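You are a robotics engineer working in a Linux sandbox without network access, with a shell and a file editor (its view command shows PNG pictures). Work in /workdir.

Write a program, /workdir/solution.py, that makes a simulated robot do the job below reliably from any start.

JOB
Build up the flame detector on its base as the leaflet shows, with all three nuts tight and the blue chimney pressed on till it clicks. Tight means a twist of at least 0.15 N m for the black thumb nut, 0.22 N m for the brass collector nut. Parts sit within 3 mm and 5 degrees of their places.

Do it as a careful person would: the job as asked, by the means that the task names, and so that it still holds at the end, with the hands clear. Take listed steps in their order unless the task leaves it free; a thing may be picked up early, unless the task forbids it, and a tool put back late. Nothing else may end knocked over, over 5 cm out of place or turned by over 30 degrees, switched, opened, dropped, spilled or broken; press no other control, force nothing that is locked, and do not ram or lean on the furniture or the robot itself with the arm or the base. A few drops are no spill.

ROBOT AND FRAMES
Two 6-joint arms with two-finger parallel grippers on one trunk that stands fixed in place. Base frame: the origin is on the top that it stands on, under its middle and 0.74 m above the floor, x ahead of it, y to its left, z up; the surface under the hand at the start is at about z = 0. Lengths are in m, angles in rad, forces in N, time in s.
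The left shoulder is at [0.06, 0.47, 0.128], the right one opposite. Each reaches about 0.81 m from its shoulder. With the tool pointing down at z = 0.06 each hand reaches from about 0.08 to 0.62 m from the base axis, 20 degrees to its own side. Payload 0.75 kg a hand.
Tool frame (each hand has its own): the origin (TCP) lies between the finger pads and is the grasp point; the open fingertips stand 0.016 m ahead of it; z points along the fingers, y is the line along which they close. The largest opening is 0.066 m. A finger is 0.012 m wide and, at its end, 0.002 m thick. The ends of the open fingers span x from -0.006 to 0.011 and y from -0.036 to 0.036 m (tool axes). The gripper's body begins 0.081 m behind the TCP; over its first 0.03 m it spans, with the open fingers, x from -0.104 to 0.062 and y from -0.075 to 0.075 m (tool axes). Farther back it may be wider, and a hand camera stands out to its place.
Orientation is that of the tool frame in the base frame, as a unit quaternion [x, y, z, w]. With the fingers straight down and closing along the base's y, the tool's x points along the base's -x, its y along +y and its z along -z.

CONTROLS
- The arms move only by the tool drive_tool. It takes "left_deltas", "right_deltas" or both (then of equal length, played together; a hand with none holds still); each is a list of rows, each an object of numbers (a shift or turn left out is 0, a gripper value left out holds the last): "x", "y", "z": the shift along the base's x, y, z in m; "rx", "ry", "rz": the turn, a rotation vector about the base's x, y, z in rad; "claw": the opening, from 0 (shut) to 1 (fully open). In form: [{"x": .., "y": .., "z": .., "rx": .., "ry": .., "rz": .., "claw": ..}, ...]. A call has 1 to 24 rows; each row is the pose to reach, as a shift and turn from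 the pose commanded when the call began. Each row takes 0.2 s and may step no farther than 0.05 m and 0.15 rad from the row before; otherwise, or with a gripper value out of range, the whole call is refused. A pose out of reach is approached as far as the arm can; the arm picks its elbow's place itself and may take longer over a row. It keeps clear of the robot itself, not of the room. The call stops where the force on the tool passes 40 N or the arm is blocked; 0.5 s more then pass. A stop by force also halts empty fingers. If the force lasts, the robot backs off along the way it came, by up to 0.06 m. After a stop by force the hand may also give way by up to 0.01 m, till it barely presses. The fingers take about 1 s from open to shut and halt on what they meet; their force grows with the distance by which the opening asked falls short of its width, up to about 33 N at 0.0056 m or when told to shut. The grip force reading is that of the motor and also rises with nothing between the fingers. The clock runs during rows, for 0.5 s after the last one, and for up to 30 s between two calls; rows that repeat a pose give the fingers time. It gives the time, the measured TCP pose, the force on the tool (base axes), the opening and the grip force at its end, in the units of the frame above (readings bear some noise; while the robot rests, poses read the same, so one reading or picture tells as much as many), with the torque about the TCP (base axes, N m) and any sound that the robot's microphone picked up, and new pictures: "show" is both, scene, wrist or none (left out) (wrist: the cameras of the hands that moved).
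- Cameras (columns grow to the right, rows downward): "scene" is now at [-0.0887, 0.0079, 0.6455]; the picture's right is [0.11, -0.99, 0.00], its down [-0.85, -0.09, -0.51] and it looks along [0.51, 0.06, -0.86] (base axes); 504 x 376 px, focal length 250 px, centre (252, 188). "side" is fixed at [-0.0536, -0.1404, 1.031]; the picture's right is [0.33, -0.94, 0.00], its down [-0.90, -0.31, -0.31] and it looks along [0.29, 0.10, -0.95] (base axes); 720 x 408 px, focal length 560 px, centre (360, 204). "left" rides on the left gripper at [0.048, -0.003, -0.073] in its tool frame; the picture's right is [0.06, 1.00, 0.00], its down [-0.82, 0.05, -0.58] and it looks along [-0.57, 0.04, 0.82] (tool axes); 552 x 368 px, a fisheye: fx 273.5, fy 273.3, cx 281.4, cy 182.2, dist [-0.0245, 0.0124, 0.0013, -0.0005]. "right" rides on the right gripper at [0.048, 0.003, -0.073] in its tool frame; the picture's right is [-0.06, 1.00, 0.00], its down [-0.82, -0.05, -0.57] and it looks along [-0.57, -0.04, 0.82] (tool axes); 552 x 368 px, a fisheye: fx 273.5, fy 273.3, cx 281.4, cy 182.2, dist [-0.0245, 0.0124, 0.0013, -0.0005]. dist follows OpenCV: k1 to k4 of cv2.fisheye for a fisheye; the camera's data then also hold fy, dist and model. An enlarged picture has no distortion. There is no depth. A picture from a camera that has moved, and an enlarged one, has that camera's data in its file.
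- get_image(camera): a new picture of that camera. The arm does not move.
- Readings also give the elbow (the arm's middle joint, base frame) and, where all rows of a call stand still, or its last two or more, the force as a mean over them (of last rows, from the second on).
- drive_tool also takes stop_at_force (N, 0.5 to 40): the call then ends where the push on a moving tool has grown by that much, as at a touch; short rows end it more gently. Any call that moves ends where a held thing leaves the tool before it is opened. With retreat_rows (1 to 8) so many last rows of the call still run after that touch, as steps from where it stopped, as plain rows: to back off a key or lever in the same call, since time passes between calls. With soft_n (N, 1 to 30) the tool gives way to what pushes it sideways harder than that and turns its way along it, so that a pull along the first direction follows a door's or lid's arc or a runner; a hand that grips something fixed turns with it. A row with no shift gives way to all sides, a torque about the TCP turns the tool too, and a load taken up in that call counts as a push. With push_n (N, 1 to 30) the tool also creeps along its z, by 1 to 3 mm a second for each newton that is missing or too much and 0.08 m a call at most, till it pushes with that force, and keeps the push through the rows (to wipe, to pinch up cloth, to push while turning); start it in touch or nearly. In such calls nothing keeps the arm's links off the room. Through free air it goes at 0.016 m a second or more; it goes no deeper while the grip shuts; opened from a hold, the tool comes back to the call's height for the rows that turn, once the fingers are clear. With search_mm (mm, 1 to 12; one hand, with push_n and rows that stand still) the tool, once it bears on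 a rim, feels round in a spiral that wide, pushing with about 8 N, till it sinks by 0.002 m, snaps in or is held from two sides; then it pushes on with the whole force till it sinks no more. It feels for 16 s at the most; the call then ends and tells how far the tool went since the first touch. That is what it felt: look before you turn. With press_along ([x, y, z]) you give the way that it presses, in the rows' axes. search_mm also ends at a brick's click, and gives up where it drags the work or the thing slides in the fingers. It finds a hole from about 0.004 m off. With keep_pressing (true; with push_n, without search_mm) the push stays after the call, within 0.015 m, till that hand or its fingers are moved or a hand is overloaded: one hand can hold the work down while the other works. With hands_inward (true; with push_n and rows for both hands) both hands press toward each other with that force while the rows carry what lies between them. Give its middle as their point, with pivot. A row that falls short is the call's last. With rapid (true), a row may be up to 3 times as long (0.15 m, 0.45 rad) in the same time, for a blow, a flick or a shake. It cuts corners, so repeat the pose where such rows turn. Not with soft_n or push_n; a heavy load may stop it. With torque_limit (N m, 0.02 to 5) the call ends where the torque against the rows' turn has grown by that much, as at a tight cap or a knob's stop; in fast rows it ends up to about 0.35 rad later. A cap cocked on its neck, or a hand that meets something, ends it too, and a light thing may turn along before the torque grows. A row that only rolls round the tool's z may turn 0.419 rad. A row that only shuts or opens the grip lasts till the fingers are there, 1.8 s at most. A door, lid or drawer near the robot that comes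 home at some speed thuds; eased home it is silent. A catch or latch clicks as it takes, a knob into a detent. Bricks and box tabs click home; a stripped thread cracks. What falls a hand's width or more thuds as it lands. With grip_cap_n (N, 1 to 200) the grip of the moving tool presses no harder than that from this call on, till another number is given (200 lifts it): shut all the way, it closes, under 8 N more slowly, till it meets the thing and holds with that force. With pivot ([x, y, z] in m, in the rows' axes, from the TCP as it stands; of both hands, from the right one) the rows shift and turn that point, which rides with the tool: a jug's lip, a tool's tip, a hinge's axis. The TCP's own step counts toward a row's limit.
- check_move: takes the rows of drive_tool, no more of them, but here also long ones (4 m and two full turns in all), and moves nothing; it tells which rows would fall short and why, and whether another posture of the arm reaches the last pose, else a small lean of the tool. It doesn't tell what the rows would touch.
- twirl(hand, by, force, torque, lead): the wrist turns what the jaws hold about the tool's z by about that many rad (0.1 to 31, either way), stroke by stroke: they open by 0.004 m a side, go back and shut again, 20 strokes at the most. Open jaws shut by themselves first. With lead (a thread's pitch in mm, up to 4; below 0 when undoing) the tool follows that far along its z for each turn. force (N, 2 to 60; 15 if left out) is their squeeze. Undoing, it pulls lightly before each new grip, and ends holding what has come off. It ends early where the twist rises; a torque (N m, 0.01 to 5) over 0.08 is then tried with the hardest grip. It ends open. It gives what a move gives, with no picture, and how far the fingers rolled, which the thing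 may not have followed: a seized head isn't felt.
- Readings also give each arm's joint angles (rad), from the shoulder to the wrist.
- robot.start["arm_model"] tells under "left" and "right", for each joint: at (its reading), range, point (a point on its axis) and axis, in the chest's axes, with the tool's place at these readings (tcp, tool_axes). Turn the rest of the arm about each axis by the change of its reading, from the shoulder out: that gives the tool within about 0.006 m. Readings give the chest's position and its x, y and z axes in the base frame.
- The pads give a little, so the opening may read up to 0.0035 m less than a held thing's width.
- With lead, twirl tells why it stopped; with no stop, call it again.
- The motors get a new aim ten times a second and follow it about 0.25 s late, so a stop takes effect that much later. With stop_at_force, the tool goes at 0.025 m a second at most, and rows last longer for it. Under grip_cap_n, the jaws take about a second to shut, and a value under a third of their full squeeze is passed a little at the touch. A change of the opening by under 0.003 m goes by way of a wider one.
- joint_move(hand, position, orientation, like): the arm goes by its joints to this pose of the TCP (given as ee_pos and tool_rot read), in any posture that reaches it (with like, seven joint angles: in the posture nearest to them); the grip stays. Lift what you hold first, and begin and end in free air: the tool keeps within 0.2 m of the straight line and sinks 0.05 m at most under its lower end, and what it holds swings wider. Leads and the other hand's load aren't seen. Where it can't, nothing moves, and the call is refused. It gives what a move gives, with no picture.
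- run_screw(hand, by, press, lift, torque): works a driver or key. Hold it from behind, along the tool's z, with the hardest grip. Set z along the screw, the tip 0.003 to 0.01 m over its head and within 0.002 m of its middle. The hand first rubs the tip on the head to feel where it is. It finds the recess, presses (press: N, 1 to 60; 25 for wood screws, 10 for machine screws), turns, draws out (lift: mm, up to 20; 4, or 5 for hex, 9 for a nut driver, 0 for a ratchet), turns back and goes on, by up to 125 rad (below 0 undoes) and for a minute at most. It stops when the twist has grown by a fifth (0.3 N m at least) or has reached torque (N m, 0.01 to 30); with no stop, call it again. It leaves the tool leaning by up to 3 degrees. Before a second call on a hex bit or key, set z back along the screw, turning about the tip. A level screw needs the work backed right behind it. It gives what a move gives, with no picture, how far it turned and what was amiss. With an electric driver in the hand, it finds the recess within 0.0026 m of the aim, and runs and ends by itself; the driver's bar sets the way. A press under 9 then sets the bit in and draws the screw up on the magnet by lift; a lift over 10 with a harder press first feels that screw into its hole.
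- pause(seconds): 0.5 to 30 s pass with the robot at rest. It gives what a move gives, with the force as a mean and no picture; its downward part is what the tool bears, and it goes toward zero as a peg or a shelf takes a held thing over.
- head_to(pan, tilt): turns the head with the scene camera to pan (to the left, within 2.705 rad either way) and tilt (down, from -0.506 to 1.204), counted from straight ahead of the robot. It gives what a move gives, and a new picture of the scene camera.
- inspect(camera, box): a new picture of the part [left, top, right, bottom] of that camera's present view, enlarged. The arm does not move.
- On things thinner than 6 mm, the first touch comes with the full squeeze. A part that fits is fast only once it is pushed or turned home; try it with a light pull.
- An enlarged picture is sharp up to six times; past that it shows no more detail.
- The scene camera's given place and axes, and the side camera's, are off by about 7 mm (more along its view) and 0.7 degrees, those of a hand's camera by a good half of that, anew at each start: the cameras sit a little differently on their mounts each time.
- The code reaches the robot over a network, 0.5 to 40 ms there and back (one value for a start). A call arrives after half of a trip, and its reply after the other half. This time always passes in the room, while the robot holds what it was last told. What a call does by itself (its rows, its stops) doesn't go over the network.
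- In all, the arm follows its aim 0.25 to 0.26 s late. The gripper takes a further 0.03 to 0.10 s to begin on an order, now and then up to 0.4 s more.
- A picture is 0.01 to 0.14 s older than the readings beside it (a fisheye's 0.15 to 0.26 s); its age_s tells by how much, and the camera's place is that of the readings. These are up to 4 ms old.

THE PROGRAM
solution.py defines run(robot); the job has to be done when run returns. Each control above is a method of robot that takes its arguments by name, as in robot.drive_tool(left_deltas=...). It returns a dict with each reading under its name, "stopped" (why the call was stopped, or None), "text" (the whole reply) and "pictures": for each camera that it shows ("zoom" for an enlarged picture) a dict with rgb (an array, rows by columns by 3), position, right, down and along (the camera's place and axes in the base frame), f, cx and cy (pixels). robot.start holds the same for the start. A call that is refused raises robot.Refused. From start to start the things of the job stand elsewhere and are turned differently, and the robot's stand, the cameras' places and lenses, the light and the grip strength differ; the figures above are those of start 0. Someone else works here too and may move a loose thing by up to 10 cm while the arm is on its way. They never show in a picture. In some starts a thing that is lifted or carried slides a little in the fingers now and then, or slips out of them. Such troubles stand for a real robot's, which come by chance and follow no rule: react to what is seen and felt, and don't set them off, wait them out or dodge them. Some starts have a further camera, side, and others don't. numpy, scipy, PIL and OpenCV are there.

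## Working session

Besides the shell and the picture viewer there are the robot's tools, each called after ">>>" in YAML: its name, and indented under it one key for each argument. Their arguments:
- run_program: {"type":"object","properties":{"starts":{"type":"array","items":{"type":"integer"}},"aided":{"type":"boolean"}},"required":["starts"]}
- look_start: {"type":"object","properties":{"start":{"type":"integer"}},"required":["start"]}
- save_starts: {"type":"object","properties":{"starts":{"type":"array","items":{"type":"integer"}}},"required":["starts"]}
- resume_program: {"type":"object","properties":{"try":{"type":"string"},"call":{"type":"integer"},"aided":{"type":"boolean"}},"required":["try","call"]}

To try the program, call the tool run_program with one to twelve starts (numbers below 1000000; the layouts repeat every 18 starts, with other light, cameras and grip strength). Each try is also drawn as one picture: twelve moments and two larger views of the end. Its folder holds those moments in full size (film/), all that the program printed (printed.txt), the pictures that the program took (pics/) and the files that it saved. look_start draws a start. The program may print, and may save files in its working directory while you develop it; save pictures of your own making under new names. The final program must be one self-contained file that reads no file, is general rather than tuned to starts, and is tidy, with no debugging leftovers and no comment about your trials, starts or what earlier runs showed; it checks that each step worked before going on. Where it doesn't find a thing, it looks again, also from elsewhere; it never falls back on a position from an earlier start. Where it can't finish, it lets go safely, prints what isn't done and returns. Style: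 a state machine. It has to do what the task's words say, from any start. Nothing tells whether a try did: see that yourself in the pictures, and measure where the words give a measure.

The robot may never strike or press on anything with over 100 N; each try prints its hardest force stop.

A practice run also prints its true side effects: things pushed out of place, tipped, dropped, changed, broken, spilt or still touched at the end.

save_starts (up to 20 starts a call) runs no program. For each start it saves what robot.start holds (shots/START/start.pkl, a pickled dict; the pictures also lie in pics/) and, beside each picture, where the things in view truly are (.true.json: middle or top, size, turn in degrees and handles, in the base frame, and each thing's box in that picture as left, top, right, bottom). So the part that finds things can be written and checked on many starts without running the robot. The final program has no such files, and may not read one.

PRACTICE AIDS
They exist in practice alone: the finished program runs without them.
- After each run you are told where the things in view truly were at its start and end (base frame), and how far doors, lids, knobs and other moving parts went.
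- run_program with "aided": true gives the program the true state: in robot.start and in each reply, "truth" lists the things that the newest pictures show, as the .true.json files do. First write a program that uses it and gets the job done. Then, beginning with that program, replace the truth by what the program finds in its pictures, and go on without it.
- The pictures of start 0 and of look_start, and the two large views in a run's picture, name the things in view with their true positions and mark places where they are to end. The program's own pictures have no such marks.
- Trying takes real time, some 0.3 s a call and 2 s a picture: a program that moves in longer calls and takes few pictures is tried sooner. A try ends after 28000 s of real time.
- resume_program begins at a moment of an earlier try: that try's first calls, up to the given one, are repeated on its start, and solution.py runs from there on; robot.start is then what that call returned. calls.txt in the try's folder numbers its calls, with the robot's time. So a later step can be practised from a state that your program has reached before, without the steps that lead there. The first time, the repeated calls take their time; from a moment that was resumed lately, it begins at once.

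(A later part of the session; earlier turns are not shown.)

```bash
cd /workdir && sed -n 270,520p src/g_job.py; cat dev/hooks.py dev/record.py dev/build.sh
```

```text
    # ----- Moving

    def go(self, arm, goal, opening=None):
        load = apply(self.held, self.thing.kind.points) if arm is self.arm and self.held is not None else np.zeros((0, 3))
        if length(gap(arm.tool, goal)[:3]) < 0.015 and length(gap(arm.tool, goal)[3:]) < 0.2:
            arm.approach(goal, opening=opening)
        else:
            arm.approach(goal, self.planner.route(arm, goal, opening or arm.opening, load), opening=opening)

    def go_and_look(self, arms, point, distance, turn, lean=0.0, opening=FULL_OPENING, watched=False):
        found = self.planner.viewpoint(arms, point, distance, turn, lean)[1]
        if found is None:
            raise Setback("no hand can get a view of that place")
        self.employ(found[0], point, watched)
        self.go(*found, opening)

    def withdraw(self, arm, goal):
        if length(gap(arm.tool, goal)[:3]) > 0.025:
            self.go(arm, goal, FULL_OPENING)

    def parking(self, arm):
        return pose([0.25, np.sign(arm.shoulder[1]) * 0.45, 0.22], DOWN)

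    def park(self):
        for arm in self.arms:
            self.withdraw(arm, self.parking(arm))

    def employ(self, arm, point, watched):
        """Makes this the working arm. The other watches the assembly from its own side, or keeps out of the way."""
        if arm is not self.arm:
            self.arm, self.other, self.link = arm, self.arm, inv(self.link)
        towards = self.other.outward(self.world.base[:3, 3])
        post = pose([*(self.world.base[:3, 3] - 0.28 * level(towards))[:2], 0.16],
                    about_z(towards) @ about_y(-0.4) @ DOWN)
        if watched:
            self.withdraw(self.other, post)
        elif length((self.other.tool[:3, 3] - point)[:2]) < 0.27 or length((self.other.tool - self.world.base)[:2, 3]) < 0.25:
            self.withdraw(self.other, post if length((post[:3, 3] - point)[:2]) > 0.27 else self.parking(self.other))

    def holding(self):
        return self.arm.squeeze > 4 and abs(self.arm.opening + MM - self.thing.kind.width) < 3.5 * MM

    def let_go(self, T):
        """Opens the fingers and lifts them clear of the part at this pose."""
        arm, kind = self.arm, self.thing.kind
        self.held = None
        arm.grip(kind.width + 8 * MM)
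        grasp = Grasp(arm, Thing(kind, T), inv(arm.tool) @ T, arm.opening)
        arm.rise(grasp.rise + 12 * MM, grasp.up)
        arm.approach(shifted(arm.tool, -2 * MM * Z), opening=FULL_OPENING)

    def straddle(self):
        """Brings open fingers down round the part that has been set on the assembly, from straight above."""
        step, kind = self.step, self.step.kind
        _, (arm, T, span) = self.planner.turning(step)
        rise = self.thing.points[:, 2].max() - apply(self.world.base @ T, FINGERTIP * Z)[2] + 4 * MM
        self.employ(arm, self.world.base[:3, 3], watched=True)
        self.go(arm, shifted(self.world.base @ T, (rise + 4 * MM) * Z), kind.width + 9 * MM)
        found = self.observe_placed()
        if found.support < SEEN:
            raise Setback(f"the {kind.name} is no longer on the assembly")
        self.thing.T = found.T
        goal = self.base @ shifted(T, (apply(self.seated(found.T), kind.waist) - step.seat[:3, 3]) * [1, 1, 0])
        arm.settle(shifted(goal, rise * Z), 0.6 * MM, 6)
        arm.push(-Z * (arm.tool - goal)[2, 3], 7)
        if (arm.tool - goal)[2, 3] > 5 * MM:
            raise Setback(f"the fingers do not get down round the {kind.name}")
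        return goal, span

    def roll(self, axis, turn, opening, shift, force=200):
        """Sets the fingers, then rolls the hand about its axis."""
        count = int(abs(turn) / 0.4) + 1
        steps = [np.zeros(6)] + [np.r_[np.zeros(3), axis * turn * k / count] for k in range(1, count + 1)]
        if self.arm.drive(steps + [np.r_[shift, axis * turn]], opening, grip_cap_n=force)["stopped"]:
            raise Setback("the hand was stopped while it turned")

    def tighten(self, axis, span):
        """Turns on by small steps with the hardest grip until the twist is well over what is asked.
        Gives the angle rolled."""
        arm, rolled, aim = self.arm, 0.0, 1.4 * self.step.twist + 0.04
        arm.grip(0)
        while rolled < span:
            twist = arm.torque @ -axis
            if twist > aim:
                self.fast = True
                break
            turn = min(np.clip((aim - twist) / 2.5, 0.02, 0.1), span - rolled + 1e-6)
            arm.drive([np.r_[0, 0, 0, axis * turn]] * 2)
            rolled += turn
        return rolled

    # ----- Seeing

    def solve_offsets(self, sightings, from_scene):
        def base_at(values):
            return pose(from_scene[:3, 3] + [*values[12:14], 0], about_z(values[14]) @ from_scene[:3, :3])

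        def errors(values):
            offsets = dict(zip(self.arms, values[:12].reshape(2, 6)))
            misses = [gap(arm.forward(q + offsets[arm]), base_at(values) @ tool) / np.repeat([2 * MM, 0.6 * DEG], 3)
                      for arm, q, tool in sightings]
            return np.concatenate([*misses, values / np.repeat([3 * DEG, 6 * MM, DEG], [12, 2, 1])])
        values = least_squares(errors, np.zeros(15), loss="soft_l1", f_scale=2).x
        self.arms[0].offsets, self.arms[1].offsets = values[:12].reshape(2, 6)
        self.world.base = base_at(values)

    def examine(self, rough):
        """The working hand's camera finds the loose part in work near where it is thought to be."""
        arm, thing, kind = self.arm, self.thing, self.thing.kind
        reach = 14 * MM if rough else 6 * MM
        view = arm.look(thing.middle + grid(*[[-0.5, 0.5]] * 3) * kind.radius if rough and not kind.keyed else thing.points,
                        reach)
        screens = [arm.hand(), (self.world.assembly(), self.world.base)]
        guesses = kind.spins(thing.T) + (kind.ways_to_lie(thing.middle, 12) if rough else [])
        belief = Belief([6 * MM, 6 * MM, 4 * MM], 10 * DEG, point=kind.middle) if rough else \
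            Belief(2 * MM, [2 * DEG, 2 * DEG, 4 * DEG], point=kind.middle)

        def rested(T):
            return self.world.rested(kind, T, view.eye) if rough and not thing.caught else T
        found = locate(view, kind.body, guesses, reach, belief, screens, 1 if rough else 2, 10 if rough else 4, rested)
        if found.support < SEEN:
            return False
        thing.T = found.T @ kind.end_over_end if kind.two_ended and found.T[2, 2] < -0.3 else found.T
        return True

    def find_held(self, view, T):
        """The held part in the working hand's view; it may have slid or swung between the pads."""
        arm, kind = self.arm, self.thing.kind
        belief = self.held_belief()
        found = locate(view, kind.body, [T], 4 * MM, belief, [arm.hand()])
        if found.support < 0.45:
            waist = pose(apply(T, kind.waist), arm.tool[:3, :3])
            swung = [waist @ pose(R=about_y(a)) @ inv(waist) @ T for a in np.arange(-30, 31, 10) * DEG]
            guesses = [U for T in swung for U in nearer_and_farther(view, T, (0.96, 1, 1.04))]
            farther = locate(view, kind.body, guesses, 8 * MM, belief, [arm.hand()], 1, 8)
            found = farther if farther.support > found.support + 0.08 else found
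        return found

    def held_belief(self):
        return Belief(np.array([2, 0.6, 2]) * MM, np.array([1.5, 3, 2]) * DEG, self.arm.tool[:3, :3], self.thing.kind.waist)

    def take_views(self, focus):
        """Both hands' pictures of the assembly and of the focus points, as (wide, close), in the working arm's frame."""
        whole = np.vstack([apply(self.world.base, BASE_CORNERS), focus])
        views = []
        for arm, link, margin in ((self.arm, np.eye(4), 5 * MM), (self.other, self.link, 9 * MM)):
            wide = arm.look(apply(inv(link), whole), 8 * MM)
            close = wide if self.step.kind.keyed else arm.look(apply(inv(link), focus), margin)
            wide.T = close.T = link @ wide.T
            views.append((wide, close))
        return views

    def find_assembly(self, wide, close, screens):
        body = self.world.assembly()
        found = locate(wide, body, [self.world.base], 8 * MM, Belief(4 * MM, 1.5 * DEG), screens, 1)
        if found.support < 0.4:
            guesses = [self.world.base @ pose(R=about_z(a)) for a in np.arange(-12, 13, 4) * DEG]
            found = best([found, locate(wide, body, guesses, 0.025, Belief(5 * MM, 3 * DEG), screens, 1)])
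        if close is not wide:
            belief = Belief(np.array([0.4, 0.4, 0.2]) * MM, 0.05 * DEG, point=self.step.seat[:3, 3])
            found.T = fit([close], body, found.T, belief, screens, (6, 4, 3, 2)).T
        return found

    def join(self, views, own, watched):
        """Moves the watching camera so that both cameras see a body at one place. Gives the usable close views."""
        if watched.support < SEEN:
            return [views[0][1]]
        change = own.T @ inv(watched.T)
        self.link = change @ self.link
        wide, close = views[1]
        wide.T = close.T = change @ wide.T
        return [views[0][1], close]

    def note_base(self, found):
        if found.support < SEEN:
            raise Setback("the hand's camera does not find the assembly")
        self.base, self.world.base = found.T, levelled(found.T, BASE_FEET)

    def triangulate(self, views, found, belief, screens):
        """Refits a part, found in the first view, in all views at once."""
        body, ray = self.step.kind.body, unit(found.T[:3, 3] - views[0].eye)
        fits = [fit(views, body, shifted(found.T, ray * along), belief, screens, (6, 4, 3, 2, 2), found.T)
                for along in np.array([0, -1.5, 1.5, -3, 3]) * MM]
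        return best(fits)

    def observe_held(self):
        """Both cameras see the held part over the assembly."""
        arm, step, kind = self.arm, self.step, self.step.kind
        if not self.holding():
            raise Setback("the part slipped out of the fingers")
        T = arm.tool @ self.held
        views = self.take_views(np.vstack([apply(T, kind.points), self.target(step.entry - 4 * MM)[:3, 3]]))
        hand = arm.hand()
        if kind.keyed:
            found = self.find_held(views[0][1], T)
            close = self.join(views, found, locate(views[1][1], kind.body, [found.T], 8 * MM, Belief(3 * MM, DEG), [hand]))
            screens = [hand, (kind.body, found.T)]
            base = self.find_assembly(close[-1], close[-1], screens)
            base.T = fit(close, self.world.assembly(), base.T, Belief(MM, 0.3 * DEG), screens, (4, 3, 2)).T
            self.note_base(base)
        else:
            own, watched = [self.find_assembly(*pair, [hand, (kind.body, T)]) for pair in views]
            self.note_base(own)
            close = self.join(views, own, watched)
            screens = [hand, (self.world.assembly(), self.base)]
            found = self.find_held(close[0], T)
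            found = self.triangulate(close, found if found.support > SEEN else Fit(T), self.held_belief(), screens)
        if found.support > 0.2:
            self.held = inv(arm.tool) @ found.T

    def observe_placed(self):
        """Both cameras look for the step's part at its seat or above it."""
        step, kind = self.step, self.step.kind
        seat, top = [self.world.base @ step.raised(z) for z in (step.seat[2, 3], min(step.entry, step.let_go + 6 * MM))]
        views = self.take_views(np.vstack([apply(seat, kind.points), apply(top, kind.points)]))
        hand = self.arm.hand()
        own, watched = [self.find_assembly(*pair, [hand, (kind.body, seat), (kind.body, top)]) for pair in views]
        self.note_base(own)
        close = self.join(views, own, watched)
        screens = [hand, (self.world.assembly(), self.base)]
        belief = Belief(np.array([1.5, 1.5, 2]) * MM, np.array([3, 3, 5]) * DEG, point=kind.middle)
        heights = np.arange(step.seat[2, 3], step.entry + 2 * MM, 3 * MM)
        guesses = [T for z in heights for T in kind.spins(self.target(z))]
        scored = sorted(guesses, key=lambda T: -sum(
            score for view in close for score, _ in slide(view, kind.body, T, 1.5 * MM, screens)))
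        return best(fit(close, kind.body, T, belief, screens, (12, 8, 6, 4, 3, 2, 2)) for T in scored[:4])

    def target(self, z):
        """The pose of the step's part at this height over its mate."""
        step = self.step
        aside = self.world.fitted[step.mate].T[:3, 3] * [1, 1, 0] if step.mate is not None else 0
        return self.base @ shifted(step.raised(z), aside)

    def seated(self, T):
        return inv(self.base) @ T

    def aside(self, T):
        """How far the farthest end of a part, posed on the base, is from the line down to its seat."""
        ends = apply(T, [(0, -0.048, 0), (0, 0.048, 0)]) - [(0, -0.048, 0), (0, 0.048, 0)] if self.step.kind.keyed else T[None, :3, 3]
        return np.linalg.norm((ends - self.step.seat[:3, 3])[:, :2], axis=1).max()


def run(robot):
    Job(robot).run()


# ---- dev only: trace ----
np.set_printoptions(precision=1,suppress=True,linewidth=250)
_trace=open('trace.txt','w'); _job=[None]
def _n(): return len(_job[0].arm.robot.log)-1
def _say(*a): print(_n(),*a,file=_trace,flush=True)
def _draw(view,items,name,screens=()):
    im=view.rgb[:,:,::-1].copy()
    for body,T in items:
        _,px,n=outline(view,body,T,screens,step=5)
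        if len(px)==0: continue
        off,cl=nearest_edges(view,px,n,2)
        for p,o,c in zip(px,off,cl): cv2.circle(im,(int(p[0]*16),int(p[1]*16)),12,(0,255,0) if c>0.4 and abs(o)<1 else (0,0,255),-1,cv2.LINE_AA,4)
    return im
def _save(name,ims): cv2.imwrite('%04d_%s.jpg'%(_n(),name),np.hstack([cv2.resize(i,(440,440),interpolation=cv2.INTER_AREA) for i in ims]),[1,85])
def _true(j,name,near):
    for n,kw,r in j.arm.robot.log[::-1]:
        T=[t for t in r.get('truth') or [] if t['name']==name]
        if T:
            t=min(T,key=lambda t:length(np.array(t['centre'])-near)); return np.array(t['centre']),t['yaw'],t['tilt']
        if 'truth' not in r and n=='drive_tool': return None
def _tr(j,near=None):
    t=_true(j,j.step.kind.name,j.arm.tool[:3,3] if near is None else near); b=_true(j,'detector base',0)
    if t is None or b is None: return ''
    return 'TRUE %s yaw %d tilt %d base %s %d'%((t[0]-b[0]*[1,1,0])/MM-[0,0,4]-j.step.kind.middle[2]/MM*Z,t[1],t[2],b[0][:2]/MM,b[1])
def _wrap(cls,name,after,before=None):
    f=getattr(cls,name)
    def g(self,*a,**k):
        pre=before(self,*a,**k) if before else None
        r=f(self,*a,**k); after(self,r,pre,*a,**k); return r
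    g.__name__=name; setattr(cls,name,g)
def _pp(T): return 'p %s tilt %.1f'%(T[:3,3]/MM,angle(T[:3,2],Z)/DEG)
def _t(j): return [r['t'] for n,k,r in j.arm.robot.log if 't' in r][-1]
_wrap(Job,'__init__',lambda j,r,p,robot:_job.__setitem__(0,j))
for _s in('survey','calibrate','choose','pick','carry','insert','set_down','check','screw','press','recover','finish','give_up'):
    _wrap(Job,_s,lambda *a:None,lambda j,_s=_s:_say('==',_s.upper(),len(j.world.fitted),j.arm.side,'t',_t(j)))
_wrap(Job,'solve_offsets',lambda j,r,p,s,b:len(s) in(4,8) and _say('offsets',j.arms[0].offsets/DEG,j.arms[1].offsets/DEG,'base',j.world.base[:2,3]/MM,round(heading(j.world.base[:3,0])/DEG,1)))
_last={}
_locate=locate
def locate(view,body,guesses,radius,belief,screens=(),*a,**k):
    f=_locate(view,body,guesses,radius,belief,screens,*a,**k); _last['loc']=(view,body,f,screens); return f
def _examined(j,r,T,rough):
    v,b,f,sc=_last['loc']; _save('exam',[_draw(v,[(b,f.T)],'',sc)]); m=apply(f.T,j.thing.kind.middle); t=_true(j,j.thing.kind.name,m)
    _say('exam',j.thing.kind.name,'%.2f'%f.support,'mid',m/MM,'tilt %.0f'%(angle(f.T[:3,2],Z)/DEG),'moved',(m-apply(T,j.thing.kind.middle))/MM,*(('err',(m-t[0])/MM,'tilt',t[2]) if t else ()))
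_wrap(Job,'examine',_examined,lambda j,rough:j.thing.T)
def _planned(p,r,t0,step,thing):
    g=r[1]
    _say('plan %.1f'%r[0],*((g.arm.side,'lean %.0f'%(angle(g.held[:3,2],-Z)/DEG),'tool',g.tool(thing.T)[:3,2].round(2).tolist(),'open %.0f'%(g.opening/MM)) if g else ()),'cpu %.1f'%(_time.process_time()-t0))
_wrap(Planner,'plan',_planned,lambda *a:_time.process_time())
def _held(j): return 'held %s axis %s'%(apply(j.held,j.thing.kind.waist)/MM,j.held[:2,2]/DEG)
def _carried(j,r,h):
    v,b,f,sc=_last['loc']; _save('held',[_draw(v,[(b,j.arm.tool@j.held)],'',sc)]); _say('in hand %.2f'%f.support,_held(j),'change',gap(h,j.held)[:3]/MM,gap(h,j.held)[3:]/DEG,'w %.1f'%(j.arm.opening/MM))
_wrap(Job,'carry',_carried,lambda j:j.held)
_wrap(Job,'take_views',lambda j,r,p,f:_last.update(views=r,sup=[]))
_wrap(Job,'find_assembly',lambda j,r,p,*a:_last['sup'].append(round(float(r.support),2)))
_wrap(Job,'triangulate',lambda j,r,p,v,f,*a:_last['sup'].append((round(float(f.support),2),round(float(r.support),2))))
def _shot(j,name,T):
    (w0,c0),(w1,c1)=_last['views']; A=(j.world.assembly(),j.base); P=(j.step.kind.body,T); h=j.arm.hand(); ims=[]
    for v in([w0,w1] if c0 is w0 else [w0,c0,w1,c1]):
        im=_draw(v,[A],'',[h,P]); keep=v.rgb; v.rgb=im[:,:,::-1]; ims.append(_draw(v,[P],'',[h,A])); v.rgb=keep
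    _save(name,ims)
def _observed(j,r,h):
    T=j.arm.tool@j.held; _shot(j,'obs',T); _say('obs',_last['sup'],_pp(j.seated(T)),'change',gap(h,j.held)[:3]/MM,gap(h,j.held)[3:]/DEG,_tr(j))
_wrap(Job,'observe_held',_observed,lambda j:j.held)
def _placed(j,r,p):
    _shot(j,'placed',r.T); _say('placed',_last['sup'],'%.2f'%r.support,_pp(j.seated(r.T)),_tr(j,j.target(j.step.seat[2,3])[:3,3]))
_wrap(Job,'observe_placed',_placed)
def _settled(a,r,n,goal,within,tries,straight=0,point=np.zeros(3)):
    _say('  settle calls',_n()-n,'miss',(apply(goal,point)-apply(a.tool,point))/MM,gap(a.tool,goal)[3:]/DEG)
_wrap(Arm,'settle',_settled,lambda *a,**k:_n())
def _extra(r): return [l[:90] for l in r['text'].split('\n') if l.strip() and not l.startswith(('left_','right_','chest','head','t:','left joints','right joints','stops so'))]
_wrap(Arm,'push',lambda a,r,T,shift,force:_say('  push',shift/MM,'went',gap(T,a.tool)[:3]/MM,'F',a.force,'w %.1f'%(a.opening/MM),_extra(r),_tr(_job[0])),lambda a,*x:a.tool)
def _rolled(j,r,p,axis,turn,opening,*a):
    if turn>0: _say('  roll M %.2f'%(j.arm.torque@-axis),'w %.1f'%(j.arm.opening/MM),'tcp',j.seated(j.arm.tool)[:3,3]/MM,'F',j.arm.force,_extra(j.arm.robot.log[-1][2]),_tr(j))
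_wrap(Job,'roll',_rolled)
def _tightened(j,r,n,axis,span):
    L=j.arm.robot.log[n+1:]; s=j.arm.side
    _say('  tighten rolled %.2f'%r,j.fast,'M',[round(float(np.array(x[2][s+'_ft_torque'])@-axis),2) for x in L],sum([_extra(x[2]) for x in L],[]),'grip',j.arm.squeeze,_tr(j))
_wrap(Job,'tighten',_tightened,lambda *a:_n())
_print=print
def print(*a,**k):
    if 'file' not in k and _job[0] is not None: _print(_n(),'##',*a,file=_trace,flush=True)
    if 'file' in k or 'is done' not in str(a[0]): _print(*a,**k)


# ---- dev only: log all calls ----
import pickle as _pickle, time as _time
class _Recorder:
    def __init__(s,robot):
        s._r=robot; s.start=robot.start; s.Refused=robot.Refused; s.log=[]; s._rec('start',{},robot.start)
    def _rec(s,name,kw,r):
        d={k:v for k,v in r.items() if k!='pictures'}
        d['pictures']={c:{a:b for a,b in p.items() if a!='rgb'} for c,p in r.get('pictures',{}).items()}
        s.log.append((name,kw,d))
    def __getattr__(s,name):
        def call(**kw):
            try: r=getattr(s._r,name)(**kw)
            except s.Refused as e:
                s.log.append((name,kw,{'refused':str(e),'pictures':{}})); print('  #%d REFUSED'%(len(s.log)-1),name,e); raise
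            s._rec(name,kw,r)
            if r.get('stopped') and 'stop_at_force' not in kw: _say('STOPPED',name,r['stopped'])
            return r
        return call
_run=run
def run(robot):
    rec=_Recorder(robot); t0=_time.time()
    try: _run(rec)
    finally:
        _pickle.dump(rec.log,open('log.pkl','wb')); print('calls',len(rec.log),'wall',round(_time.time()-t0),'cpu',round(_time.process_time()))
#!/bin/bash
# build.sh [extras...] : src + extras + trace hooks + recorder
cd /workdir; cat src/[a-g]_*.py "$@" dev/hooks.py dev/record.py > solution.py; python3 -m py_compile solution.py && wc -l solution.py
```

```bash
cd /workdir && cat dev/t_scene.py dev/scenes.py dev/lib.py dev/data.py /tmp/t.py; ls runs; cat dev/aided.py
```

```text
exec(open('/workdir/dev/lib.py').read())
S=pickle.load(open('/tmp/scenes.pkl','rb')); ims=[]
_c=candidates; cand={}
def candidates(view,world,kind,un,*a):
    r=_c(view,world,kind,un,*a); cand[kind]=[round(float(f.support),2) for f in r]; cand['un']=un; return r
for run,P,truth,k in [S[int(a)] for a in sys.argv[1:]]:
    r=Fake(0); arms=[Arm(r,s) for s in('left','right')]; w=World(arms); sc=Scene(None,w); sc.pictures=P; t0=time.process_time()
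    w.fitted=[Thing(s.kind,s.seat) for s in STEPS[:k]]
    tb=[t for t in truth if t['name']=='detector base'][0]; TB=pose([*tb['centre'][:2],0.004],about_z((tb['yaw']+90)*DEG))
    v=sc.aligned_view(w.robot); w.base=sc.find_base(v); print(run,'base err',gap(TB,w.base)[:2]/MM,gap(TB,w.base)[5]/DEG,end=' ')
    w.base=TB; v=sc.aligned_view(w.robot+[(w.assembly(),w.base)]); print('again',gap(TB,sc.find_base(v))[:2]/MM,end=' ')
    w.boards=sc.find_boards(v); 
    for (b,T),nm in zip(w.boards,('housing board','collector board')): t=[t for t in truth if t['name']==nm][0]; print(nm[:3],(T[:2,3]-t['centre'][:2])/MM,round(heading(T[:3,0])/DEG-t['yaw']-90,1),end=' ')
    sc.find_parts(v); print('cpu %.1f'%(time.process_time()-t0))
    for kind in PLAIN_FIRST:
        s=''
        for t in w.loose:
            if t.kind is kind:
                tt=min([x for x in truth if x['name']==kind.name],key=lambda x:length(x['centre']-t.middle)); s+=' %s %.0f/%d'%(((t.middle-tt['centre'])/MM).round().astype(int),angle(t.T[:3,2],Z)/DEG,tt['tilt'])
        print('   %-8s'%kind.name.split()[-1][:8],s,cand[kind])
    im=v.rgb[:,:,::-1].copy(); im[cand['un']]=(255,0,255)
    for b,T in w.robot+w.fixtures()+[(t.kind.body,t.T) for t in w.loose]:
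        for p in outline(v,b,T,step=3)[1]: cv2.circle(im,(int(p[0]),int(p[1])),1,(0,255,0),-1)
    for x,y in zip(w.backdrop.xs,w.backdrop.ys): p=v.project(np.array([x,y,0])); cv2.circle(im,(int(p[0]),int(p[1])),2,(0,0,255),-1)
    ims.append(cv2.resize(im,None,fx=0.65,fy=0.65,interpolation=cv2.INTER_AREA))
if len(ims)%2: ims.append(ims[0]*0)
cv2.imwrite('/tmp/m.png',np.vstack([np.hstack(ims[i:i+2]) for i in range(0,len(ims),2)]))
exec(open('/workdir/dev/lib.py').read())
import os
sys.path.insert(0,'/workdir/dev')
from data import load,rgb
def surveys(run):
    """list of (tiles, truth, readings) for each batch of scene tiles"""
    D=load(run); out=[]; cur=None; start=D[0]['truth']
    for o in D:
        if o['kind']=='zoom' and o['cam']=='scene':
            if cur is None or o['i']!=last+1: cur=dict(tiles=[],truth=o['truth'],r=o['r'],i=o['i'],run=run); out.append(cur)
            cur['tiles'].append(o); last=o['i']
    for s in out:
        base=start or truth_of(int(run.split('start')[1])%18)
        s['truth']=list(s['truth'] or base); names={t['name'] for t in s['truth']}
        s['truth']+=[t for t in base if t['name'] not in names and t['name'] not in KINDS]
    return out
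import glob,pickle,json,time,sys
src=''.join(open(f).read() for f in sorted(glob.glob('/workdir/src/[a-g]_*.py')))
exec(compile(src,'SRC','exec'))
open('/tmp/SRC.py','w').write(src)
import linecache; linecache.cache['SRC']=(len(src),None,src.splitlines(True),'SRC')
np.set_printoptions(precision=1,suppress=True,linewidth=250)
KINDS={k.name:k for k in (JET,GASKET,HOUSING,THUMB_NUT,INSULATOR,TUBE,BRASS_NUT,CHIMNEY)}
class Fake:
    def __init__(s,n): s.start=pickle.load(open(f'/workdir/shots/{n}/start.pkl','rb'))
def truth_of(n):
    out={}
    for f in glob.glob(f'/workdir/shots/{n}/pics/*.true.json'):
        d=json.load(open(f))
        for t in (d if isinstance(d,list) else d['things']): out[t['name'],tuple(t.get('centre',()))]=t
    return list(out.values())
def world_of(truth,arms,rng=None):
    w=World(arms); tall=[]
    for t in truth:
        c=np.array(t['centre']); R=about_z((t.get('yaw',0)+90)*DEG)
        if t['name']=='detector base': w.base=pose([*c[:2],0.004],R)
        elif t['name'] in KINDS:
            k=KINDS[t['name']]
            if t['tilt']>2: R=about_z(rng.uniform(0,6.3))@about_y(t['tilt']*DEG) if not k.keyed else R@about_y(t['tilt']*DEG)
            w.loose.append(Thing(k,pose(c-R@k.middle,R)))
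        elif 'board' in t['name']: w.boards.append((HOUSING_BOARD if 'housing' in t['name'] else COLLECTOR_BOARD,pose([*c[:2],0],R)))
        elif t['name'] in('detector leaflet','white laundry tub'):
            a,b=t['size'][1]/2,t['size'][0]/2
            tall.append((grid(np.arange(-a,a,0.01),np.arange(-b,b,0.01),[0])@R.T+c)[:,:2])
    P=np.vstack(tall); ys=np.arange(-0.6,0.6,0.005); w.backdrop=Backdrop(ys,[P[abs(P[:,1]-y)<0.012,0].min(initial=1) for y in ys]); return w
import pickle,glob,json,cv2,numpy as np,os,sys
sys.path.insert(0,'/workdir')
from mont import mont
def load(run):
    """list of (tag, picture dict with rgb, last readings)"""
    d='/workdir/runs/'+run
    log=pickle.load(open(d+'/log.pkl','rb'))
    out=[];last={}
    for i,(n,kw,r) in enumerate(log):
        if 'left_ee_pos' in r or 'right_ee_pos' in r: last={**last,**r}
        for c,p in r['pictures'].items():
            out.append(dict(i=i,tag=kw.get('tag'),cam=kw.get('camera',c),kind=c,p=p,r=last,truth=r.get('truth')))
    files=sorted(glob.glob(d+'/pics/*.png'),key=lambda f:int(os.path.basename(f).split('_')[0]))
    assert len(files)==len(out),(len(files),len(out))
    by={}
    for f in files: by.setdefault(os.path.basename(f)[4:-4] if os.path.basename(f)[3]=='_' else os.path.basename(f)[5:-4],[]).append(f)
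    for o in out:
        o['file']=by[o['kind']].pop(0)
    return out
def rgb(o):
    o['p']['rgb']=cv2.imread(o['file'])[:,:,::-1].copy(); return o['p']
exec(open('/workdir/dev/scenes.py').read())
import pickle
out=[]
for run,k in (('005_start0',0),('005_start4',0),('005_start6',0),('005_start7',0),('005_start8',0),('010_start3',0),('010_start11',0),('010_start11',2)):
    s=surveys(run)[k]; D=load(run); whole=[o for o in D if o['kind']=='scene' and o['i']<s['i']][-1]
    P=[rgb(whole)]+[rgb(o) for o in s['tiles']]
    out.append((run,P,s['truth'],k))
pickle.dump(out,open('/tmp/scenes.pkl','wb'))
np.set_printoptions(precision=2)
for run,P,truth,k in out[:7]:
    v=overhead(P,camera_pose(P[0])); L=v.light
    def desc(px): m=np.median(px,0); return np.array([m.mean(),m[0]-m[1],m[2]-m[1]])
    mat=desc(L[300:700].reshape(-1,3)); s='%s mat %s'%(run,mat)
    for t in truth:
        if t['name'] in ('red gasket','blue chimney','brass collector nut','black thumb nut','white insulator','collector board'):
            c=v.project(np.array(t['centre'])).astype(int); W=L[c[1]-30:c[1]+30,c[0]-30:c[0]+30].reshape(-1,3)
            f={'red':W[:,0]-W[:,1],'blu':W[:,2]-W[:,0],'bra':W[:,1]-W[:,2],'bla':-W.mean(1),'whi':W.mean(1),'col':-abs(W.mean(1)-np.median(W.mean(1)))}[t['name'][:3]]
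            d=desc(W[np.argsort(-f)[:500]]); s+=' %s %s'%(t['name'][:3],d-[mat[0],0,0])
    print(s)
002_start0
003_start0
004_start0
004_start1
005_start0
005_start4
005_start6
005_start7
005_start8
006_start0
006_start1
006_start11
006_start3
006_start5
006_start9
007_start14
007_start9
008_start14
009_start0
009_start1
009_start21
009_start3
010_start11
010_start3


# ---- dev only: survey from the truth ----
_KINDS={k.name:k for k in (JET,GASKET,HOUSING,THUMB_NUT,INSULATOR,TUBE,BRASS_NUT,CHIMNEY)}
class Scene:
    def __init__(s,robot,world): s.robot,s.world=robot,world
    def correct(s,T): pass
    def look_elsewhere(s): pass
    def doubt(s,thing): pass
    def tiles(s):
        p=s.robot.get_image(camera='scene')['pictures']['scene']; v=View(p,camera_pose(p))
        px=v.project(grid([-0.01,0.47],[-0.48,0.48],[0,0.06])); lo,hi=np.clip(px.min(0),0,v.size),np.clip(px.max(0),0,v.size)
        n=np.ceil((hi-lo-20)/(np.array([126,94])-20)).astype(int)
        for y in np.linspace(lo[1],hi[1]-94,n[1]):
            for x in np.linspace(lo[0],hi[0]-126,n[0]): s.robot.inspect(camera='scene',box=[int(x),int(y),int(x)+126,int(y)+94])
    def survey(s):
        truth=s.robot.get_image(camera='scene')['truth']; w=s.world; s.tiles()
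        w.loose=[];w.boards=[];tall=[]
        for t in truth:
            if t['name']=='detector base' and w.base is None: w.base=pose([*t['centre'][:2],0.004],about_z((t['yaw']+90)*DEG))
        for t in truth:
            c=np.array(t['centre']); R=about_z((t.get('yaw',0)+90)*DEG)
            if t['name'] in _KINDS:
                k=_KINDS[t['name']]
                if w.base is not None and any(f.kind is k and length(apply(w.base,f.middle)-c)<0.006 for f in w.fitted): continue
                w.loose.append(Thing(k,pose(c-R@k.middle,R)))
            elif 'board' in t['name']: w.boards.append((HOUSING_BOARD if 'housing' in t['name'] else COLLECTOR_BOARD,pose([*c[:2],0],R)))
            elif t['name'] in('detector leaflet','white laundry tub'):
                a,b=t['size'][1]/2,t['size'][0]/2
                tall.append((grid(np.arange(-a,a,0.01),np.arange(-b,b,0.01),[0])@R.T+c)[:,:2])
        P=np.vstack(tall); ys=np.arange(-0.6,0.6,0.005); w.backdrop=Backdrop(ys,[P[abs(P[:,1]-y)<0.012,0].min(initial=1) for y in ys])
```

```bash
cd /workdir && cat runs/010_start11/printed.txt | tail -30; grep -c . runs/010_start11/calls.txt; grep '==' runs/010_start11/trace.txt | tr '\n' ';' | cut -c1-6000; ls runs/010_start11/pics | wc -l
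```

```text
Step 2: the part slipped out of the fingers.
Step 2: the part slipped out of the fingers.
Step 2: the fingers missed the red gasket.
Step 2: the fingers missed the red gasket.
Step 2: the fingers missed the red gasket.
Step 2: the fingers missed the red gasket.
Step 4: the black thumb nut is no longer where it was.
Step 4: the black thumb nut is no longer where it was.
Step 4: the black thumb nut is no longer where it was.
Step 9: the brass collector nut has come off its thread.
Not done: blue chimney
calls 1970 wall 5738 cpu 351
1969
0 == SURVEY 0 left t 0.0;14 == CALIBRATE 0 left t 11.4;35 == CHOOSE 0 right t 60.2;37 == PICK 0 right t 65.1;43 == CARRY 0 right t 80.4;44 == INSERT 0 right t 80.4;65 == CHECK 0 right t 116.0;69 == CHOOSE 1 right t 116.0;72 == PICK 1 left t 126.7;78 == RECOVER 1 left t 140.0;80 == SURVEY 1 left t 142.7;93 == CHOOSE 1 left t 154.0;95 == PICK 1 left t 158.2;103 == CARRY 1 left t 174.8;104 == INSERT 1 left t 174.8;156 == RECOVER 1 left t 280.7;158 == CHECK 1 left t 283.3;160 == PICK 1 left t 283.3;165 == RECOVER 1 left t 297.0;167 == CHECK 1 left t 299.4;169 == PICK 1 left t 299.4;174 == RECOVER 1 left t 314.1;176 == CHECK 1 left t 316.8;178 == PICK 1 left t 316.8;183 == RECOVER 1 left t 332.7;185 == CHECK 1 left t 335.4;187 == PICK 1 left t 335.4;192 == RECOVER 1 left t 346.9;194 == CHECK 1 left t 349.5;196 == CHOOSE 2 left t 349.5;198 == PICK 2 left t 355.4;204 == CARRY 2 left t 371.3;205 == INSERT 2 left t 371.3;317 == SET_DOWN 2 left t 473.8;322 == CHOOSE 2 left t 489.6;324 == PICK 2 left t 493.9;330 == CARRY 2 left t 509.4;331 == INSERT 2 left t 509.4;354 == CHECK 2 left t 557.3;356 == CHOOSE 3 left t 557.3;359 == PICK 3 right t 567.7;367 == CARRY 3 right t 584.9;368 == INSERT 3 right t 584.9;448 == SET_DOWN 3 right t 695.0;453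 == CHOOSE 3 right t 712.2;455 == PICK 3 right t 717.9;462 == CARRY 3 right t 732.9;463 == INSERT 3 right t 732.9;543 == SET_DOWN 3 right t 839.4;548 == CHOOSE 3 right t 858.0;552 == PICK 3 left t 870.5;561 == CARRY 3 right t 895.0;562 == INSERT 3 right t 895.0;656 == CHECK 3 right t 1044.6;665 == SURVEY 3 right t 1050.7;678 == CHOOSE 3 right t 1064.5;684 == PICK 3 left t 1079.2;688 == RECOVER 3 right t 1091.8;690 == CHECK 3 right t 1094.6;699 == SURVEY 3 right t 1101.1;712 == CHOOSE 3 right t 1114.3;718 == PICK 3 left t 1129.3;722 == RECOVER 3 right t 1141.8;724 == CHECK 3 right t 1144.7;733 == SURVEY 3 right t 1151.2;746 == CHOOSE 3 right t 1165.0;749 == PICK 3 left t 1173.2;754 == RECOVER 3 right t 1188.0;756 == CHECK 3 right t 1190.8;765 == SURVEY 3 right t 1196.1;778 == CHOOSE 3 right t 1209.5;784 == PICK 3 left t 1224.6;793 == CARRY 3 right t 1251.4;794 == INSERT 3 right t 1251.4;892 == SET_DOWN 3 right t 1390.5;897 == CHOOSE 3 right t 1409.2;901 == PICK 3 left t 1421.1;907 == CARRY 3 left t 1434.1;908 == INSERT 3 left t 1434.1;987 == SET_DOWN 3 left t 1544.7;993 == CHOOSE 3 left t 1569.8;997 == PICK 3 right t 1581.7;1003 == CARRY 3 right t 1596.0;1004 == INSERT 3 right t 1596.0;1022 == CHECK 3 right t 1621.0;1026 == SCREW 3 right t 1621.0;1175 == CHECK 3 right t 1913.9;1179 == CHOOSE 4 right t 1913.9;1184 == PICK 4 left t 1930.1;1192 == CARRY 4 left t 1950.3;1193 == INSERT 4 left t 1950.3;1211 == CHECK 4 left t 1980.2;1215 == SCREW 4 left t 1980.2;1342 == CHECK 4 left t 2237.1;1346 == CHOOSE 5 left t 2237.1;1349 == PICK 5 right t 2248.5;1357 == CARRY 5 right t 2266.8;1358 == INSERT 5 right t 2266.8;1381 == CHECK 5 right t 2306.8;1385 == PICK 5 right t 2306.8;1394 == CARRY 5 left t 2329.6;1395 == INSERT 5 left t 2329.6;1411 == CHECK 5 left t 2354.5;1415 == CHOOSE 6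 left t 2354.5;1417 == PICK 6 left t 2361.4;1424 == CARRY 6 left t 2377.9;1425 == INSERT 6 left t 2377.9;1482 == CHECK 6 left t 2467.6;1491 == CHOOSE 7 left t 2474.0;1494 == PICK 7 right t 2484.3;1502 == CARRY 7 right t 2502.0;1503 == INSERT 7 right t 2502.0;1522 == CHECK 7 right t 2534.1;1531 == CHOOSE 8 right t 2543.8;1536 == PICK 8 left t 2560.5;1541 == CARRY 8 left t 2573.5;1542 == INSERT 8 left t 2573.5;1578 == CHECK 8 left t 2659.8;1582 == SCREW 8 left t 2659.8;1634 == RECOVER 8 left t 2748.6;1636 == CHECK 8 left t 2751.3;1640 == SCREW 8 left t 2751.3;1662 == CHECK 8 left t 2794.3;1666 == CHOOSE 9 left t 2794.3;1669 == PICK 9 right t 2806.6;1675 == CARRY 9 right t 2822.6;1676 == INSERT 9 right t 2822.6;1695 == CHECK 9 right t 2851.8;1699 == PRESS 9 right t 2851.8;1716 == CHECK 9 left t 2890.9;1720 == PRESS 9 left t 2890.9;1739 == CHECK 9 left t 2926.5;1743 == PRESS 9 left t 2926.5;1761 == CHECK 9 left t 2960.5;1765 == PRESS 9 left t 2960.5;1785 == CHECK 9 left t 2998.9;1789 == PRESS 9 left t 2998.9;1806 == CHECK 9 left t 3032.1;1810 == PRESS 9 left t 3032.1;1826 == CHECK 9 left t 3063.5;1830 == PRESS 9 left t 3063.5;1851 == CHECK 9 left t 3106.3;1855 == PRESS 9 left t 3106.3;1872 == CHECK 9 left t 3137.9;1876 == PRESS 9 left t 3137.9;1892 == CHECK 9 left t 3169.4;1896 == PRESS 9 left t 3169.4;1914 == CHECK 9 left t 3203.2;1918 == PRESS 9 left t 3203.2;1937 == CHECK 9 left t 3239.0;1941 == PRESS 9 left t 3239.0;1959 == CHECK 9 left t 3270.9;1963 == GIVE_UP 9 left t 3270.9;
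1338
```

```bash
cd /workdir && python3 dev/t_scene.py 0 1 2 3
```

```text
005_start0 base err [ 5.4 19.6] 1.839171540199819 again [-0.7 -0.9] hou [2.  4.4] -0.5 col [-2.6 -1.3] -0.2 cpu 16.6
   gasket    [0 3 0] 2/0 [0.92, 0.35, 0.31, 0.2, 0.02, 0.02]
   nut       [-6  0  5] 1/0 [0.68, 0.65, 0.3, 0.25, 0.0, 0.0]
   chimney   []
   housing   [3 0 2] 1/0 [0.62, 0.54, 0.26, 0.24, 0.23, 0.14]
   insulato  [-3 -2  0] 1/0 [-1 -2  0] 39/40 [0.8, 0.72, 0.25, 0.23, 0.22, 0.21, 0.21, 0.19]
   nut       [-3 -2  0] 2/0 [-3 -2  0] 1/0 [0.83, 0.79, 0.69, 0.66, 0.63, 0.51, 0.3, 0.16]
   tube      [123 143 -21] 96/0 [0.32, 0.05, 0.03, 0.02, 0.02, 0.02]
   jet       [-159  307  -14] 82/0 [0.43, 0.37, 0.35, 0.33, 0.21, 0.08]
005_start4 base err [-4.4 -0.1] -0.08402794776513486 again [-0.6 -0.8] hou [-0.7  1.5] 0.1 col [-0.8 -3.3] 0.0 cpu 15.6
   gasket    [0 2 0] 1/0 [0.86, 0.34, 0.32, 0.22, 0.2, 0.02]
   nut       [-3 -1  5] 1/0 [0.63, 0.62, 0.58, 0.47, 0.39, 0.0]
   chimney   [-1 -3  0] 1/0 [0.72, 0.72, 0.43, 0.42, 0.4, 0.34]
   housing   [-1  3  1] 0/0 [0.68, 0.57, 0.32, 0.27, 0.26, 0.25]
   insulato  [ 0 -2  0] 1/0 [-1 -4  0] 2/0 [0.69, 0.63, 0.3, 0.26, 0.24, 0.24, 0.21, 0.2]
   nut       [-1 -3  0] 2/0 [ 0 -3  0] 85/90 [0.69, 0.64, 0.62, 0.56, 0.49, 0.24, 0.06, 0.02]
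   tube      [0.03, 0.02, 0.02, 0.01, 0.01, 0.0]
   jet       [-194  354   -4] 98/0 [0.43, 0.41, 0.32, 0.31, 0.01, 0.0]
005_start6 base err [-4.3 -1.3] 0.052140315916197 again [-4.4 -0.3] hou [-4.4  0.4] -0.1 col [-3.8 -0.8] 0.2 cpu 17.8
   gasket    [-4  1  0] 1/0 [0.87, 0.31, 0.29, 0.24, 0.22, 0.01]
   nut       [-1 -3 -6] 14/18 [0.57, 0.49, 0.34, 0.28, 0.2, 0.0]
   chimney   [-4  1  1] 95/95 [0.48, 0.3, 0.27, 0.27, 0.22, 0.19]
   housing   [ 3  2 -7] 9/10 [0.51, 0.24, 0.18, 0.18, 0.16, 0.03]
   insulato  [-4 -1 -1] 41/44 [ -4 436   9] 95/44 [0.64, 0.64, 0.37, 0.36, 0.34, 0.31, 0.28, 0.28]
   nut       [-4 -1  0] 4/0 [-5  0  0] 1/0 [0.66, 0.66, 0.56, 0.54, 0.0, 0.0, 0.0, 0.0]
   tube      [-4 -2 -1] 0/0 [0.54, 0.36, 0.06, 0.02, 0.02, 0.02]
   jet       [-189   31   -1] 25/0 [0.28, 0.28, 0.27, 0.04, 0.0, 0.0]
005_start7 base err [-4.1 -0.1] 0.002626885200509784 again [-0.5 -1.2] hou [-0.7  1.7] -0.5 col [-1.4 -2.3] -0.0 cpu 14.6
   gasket    [0 4 0] 2/0 [0.89, 0.34, 0.33, 0.23, 0.01, 0.01]
   nut       [-1 -3  0] 1/0 [0.68, 0.68, 0.36, 0.27, 0.0, 0.0]
   chimney   []
   housing   [-189 -379  -15] 112/9 [0.58, 0.51, 0.33, 0.32, 0.17, 0.17]
   insulato  [-2 -2  0] 38/39 [-204  416   15] 93/0 [0.71, 0.38, 0.25, 0.23, 0.22, 0.21, 0.21, 0.15]
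   nut       [  4 283   4] 60/0 [-196  -45    4] 67/0 [0.64, 0.64, 0.62, 0.59, 0.58, 0.5, 0.46, 0.05]
   tube      [146 377  21] 57/101 [0.29, 0.28, 0.24, 0.19, 0.14, 0.09]
   jet       [210 -13  -6] 54/0 [0.34, 0.33, 0.32, 0.32, 0.31, 0.27]
```

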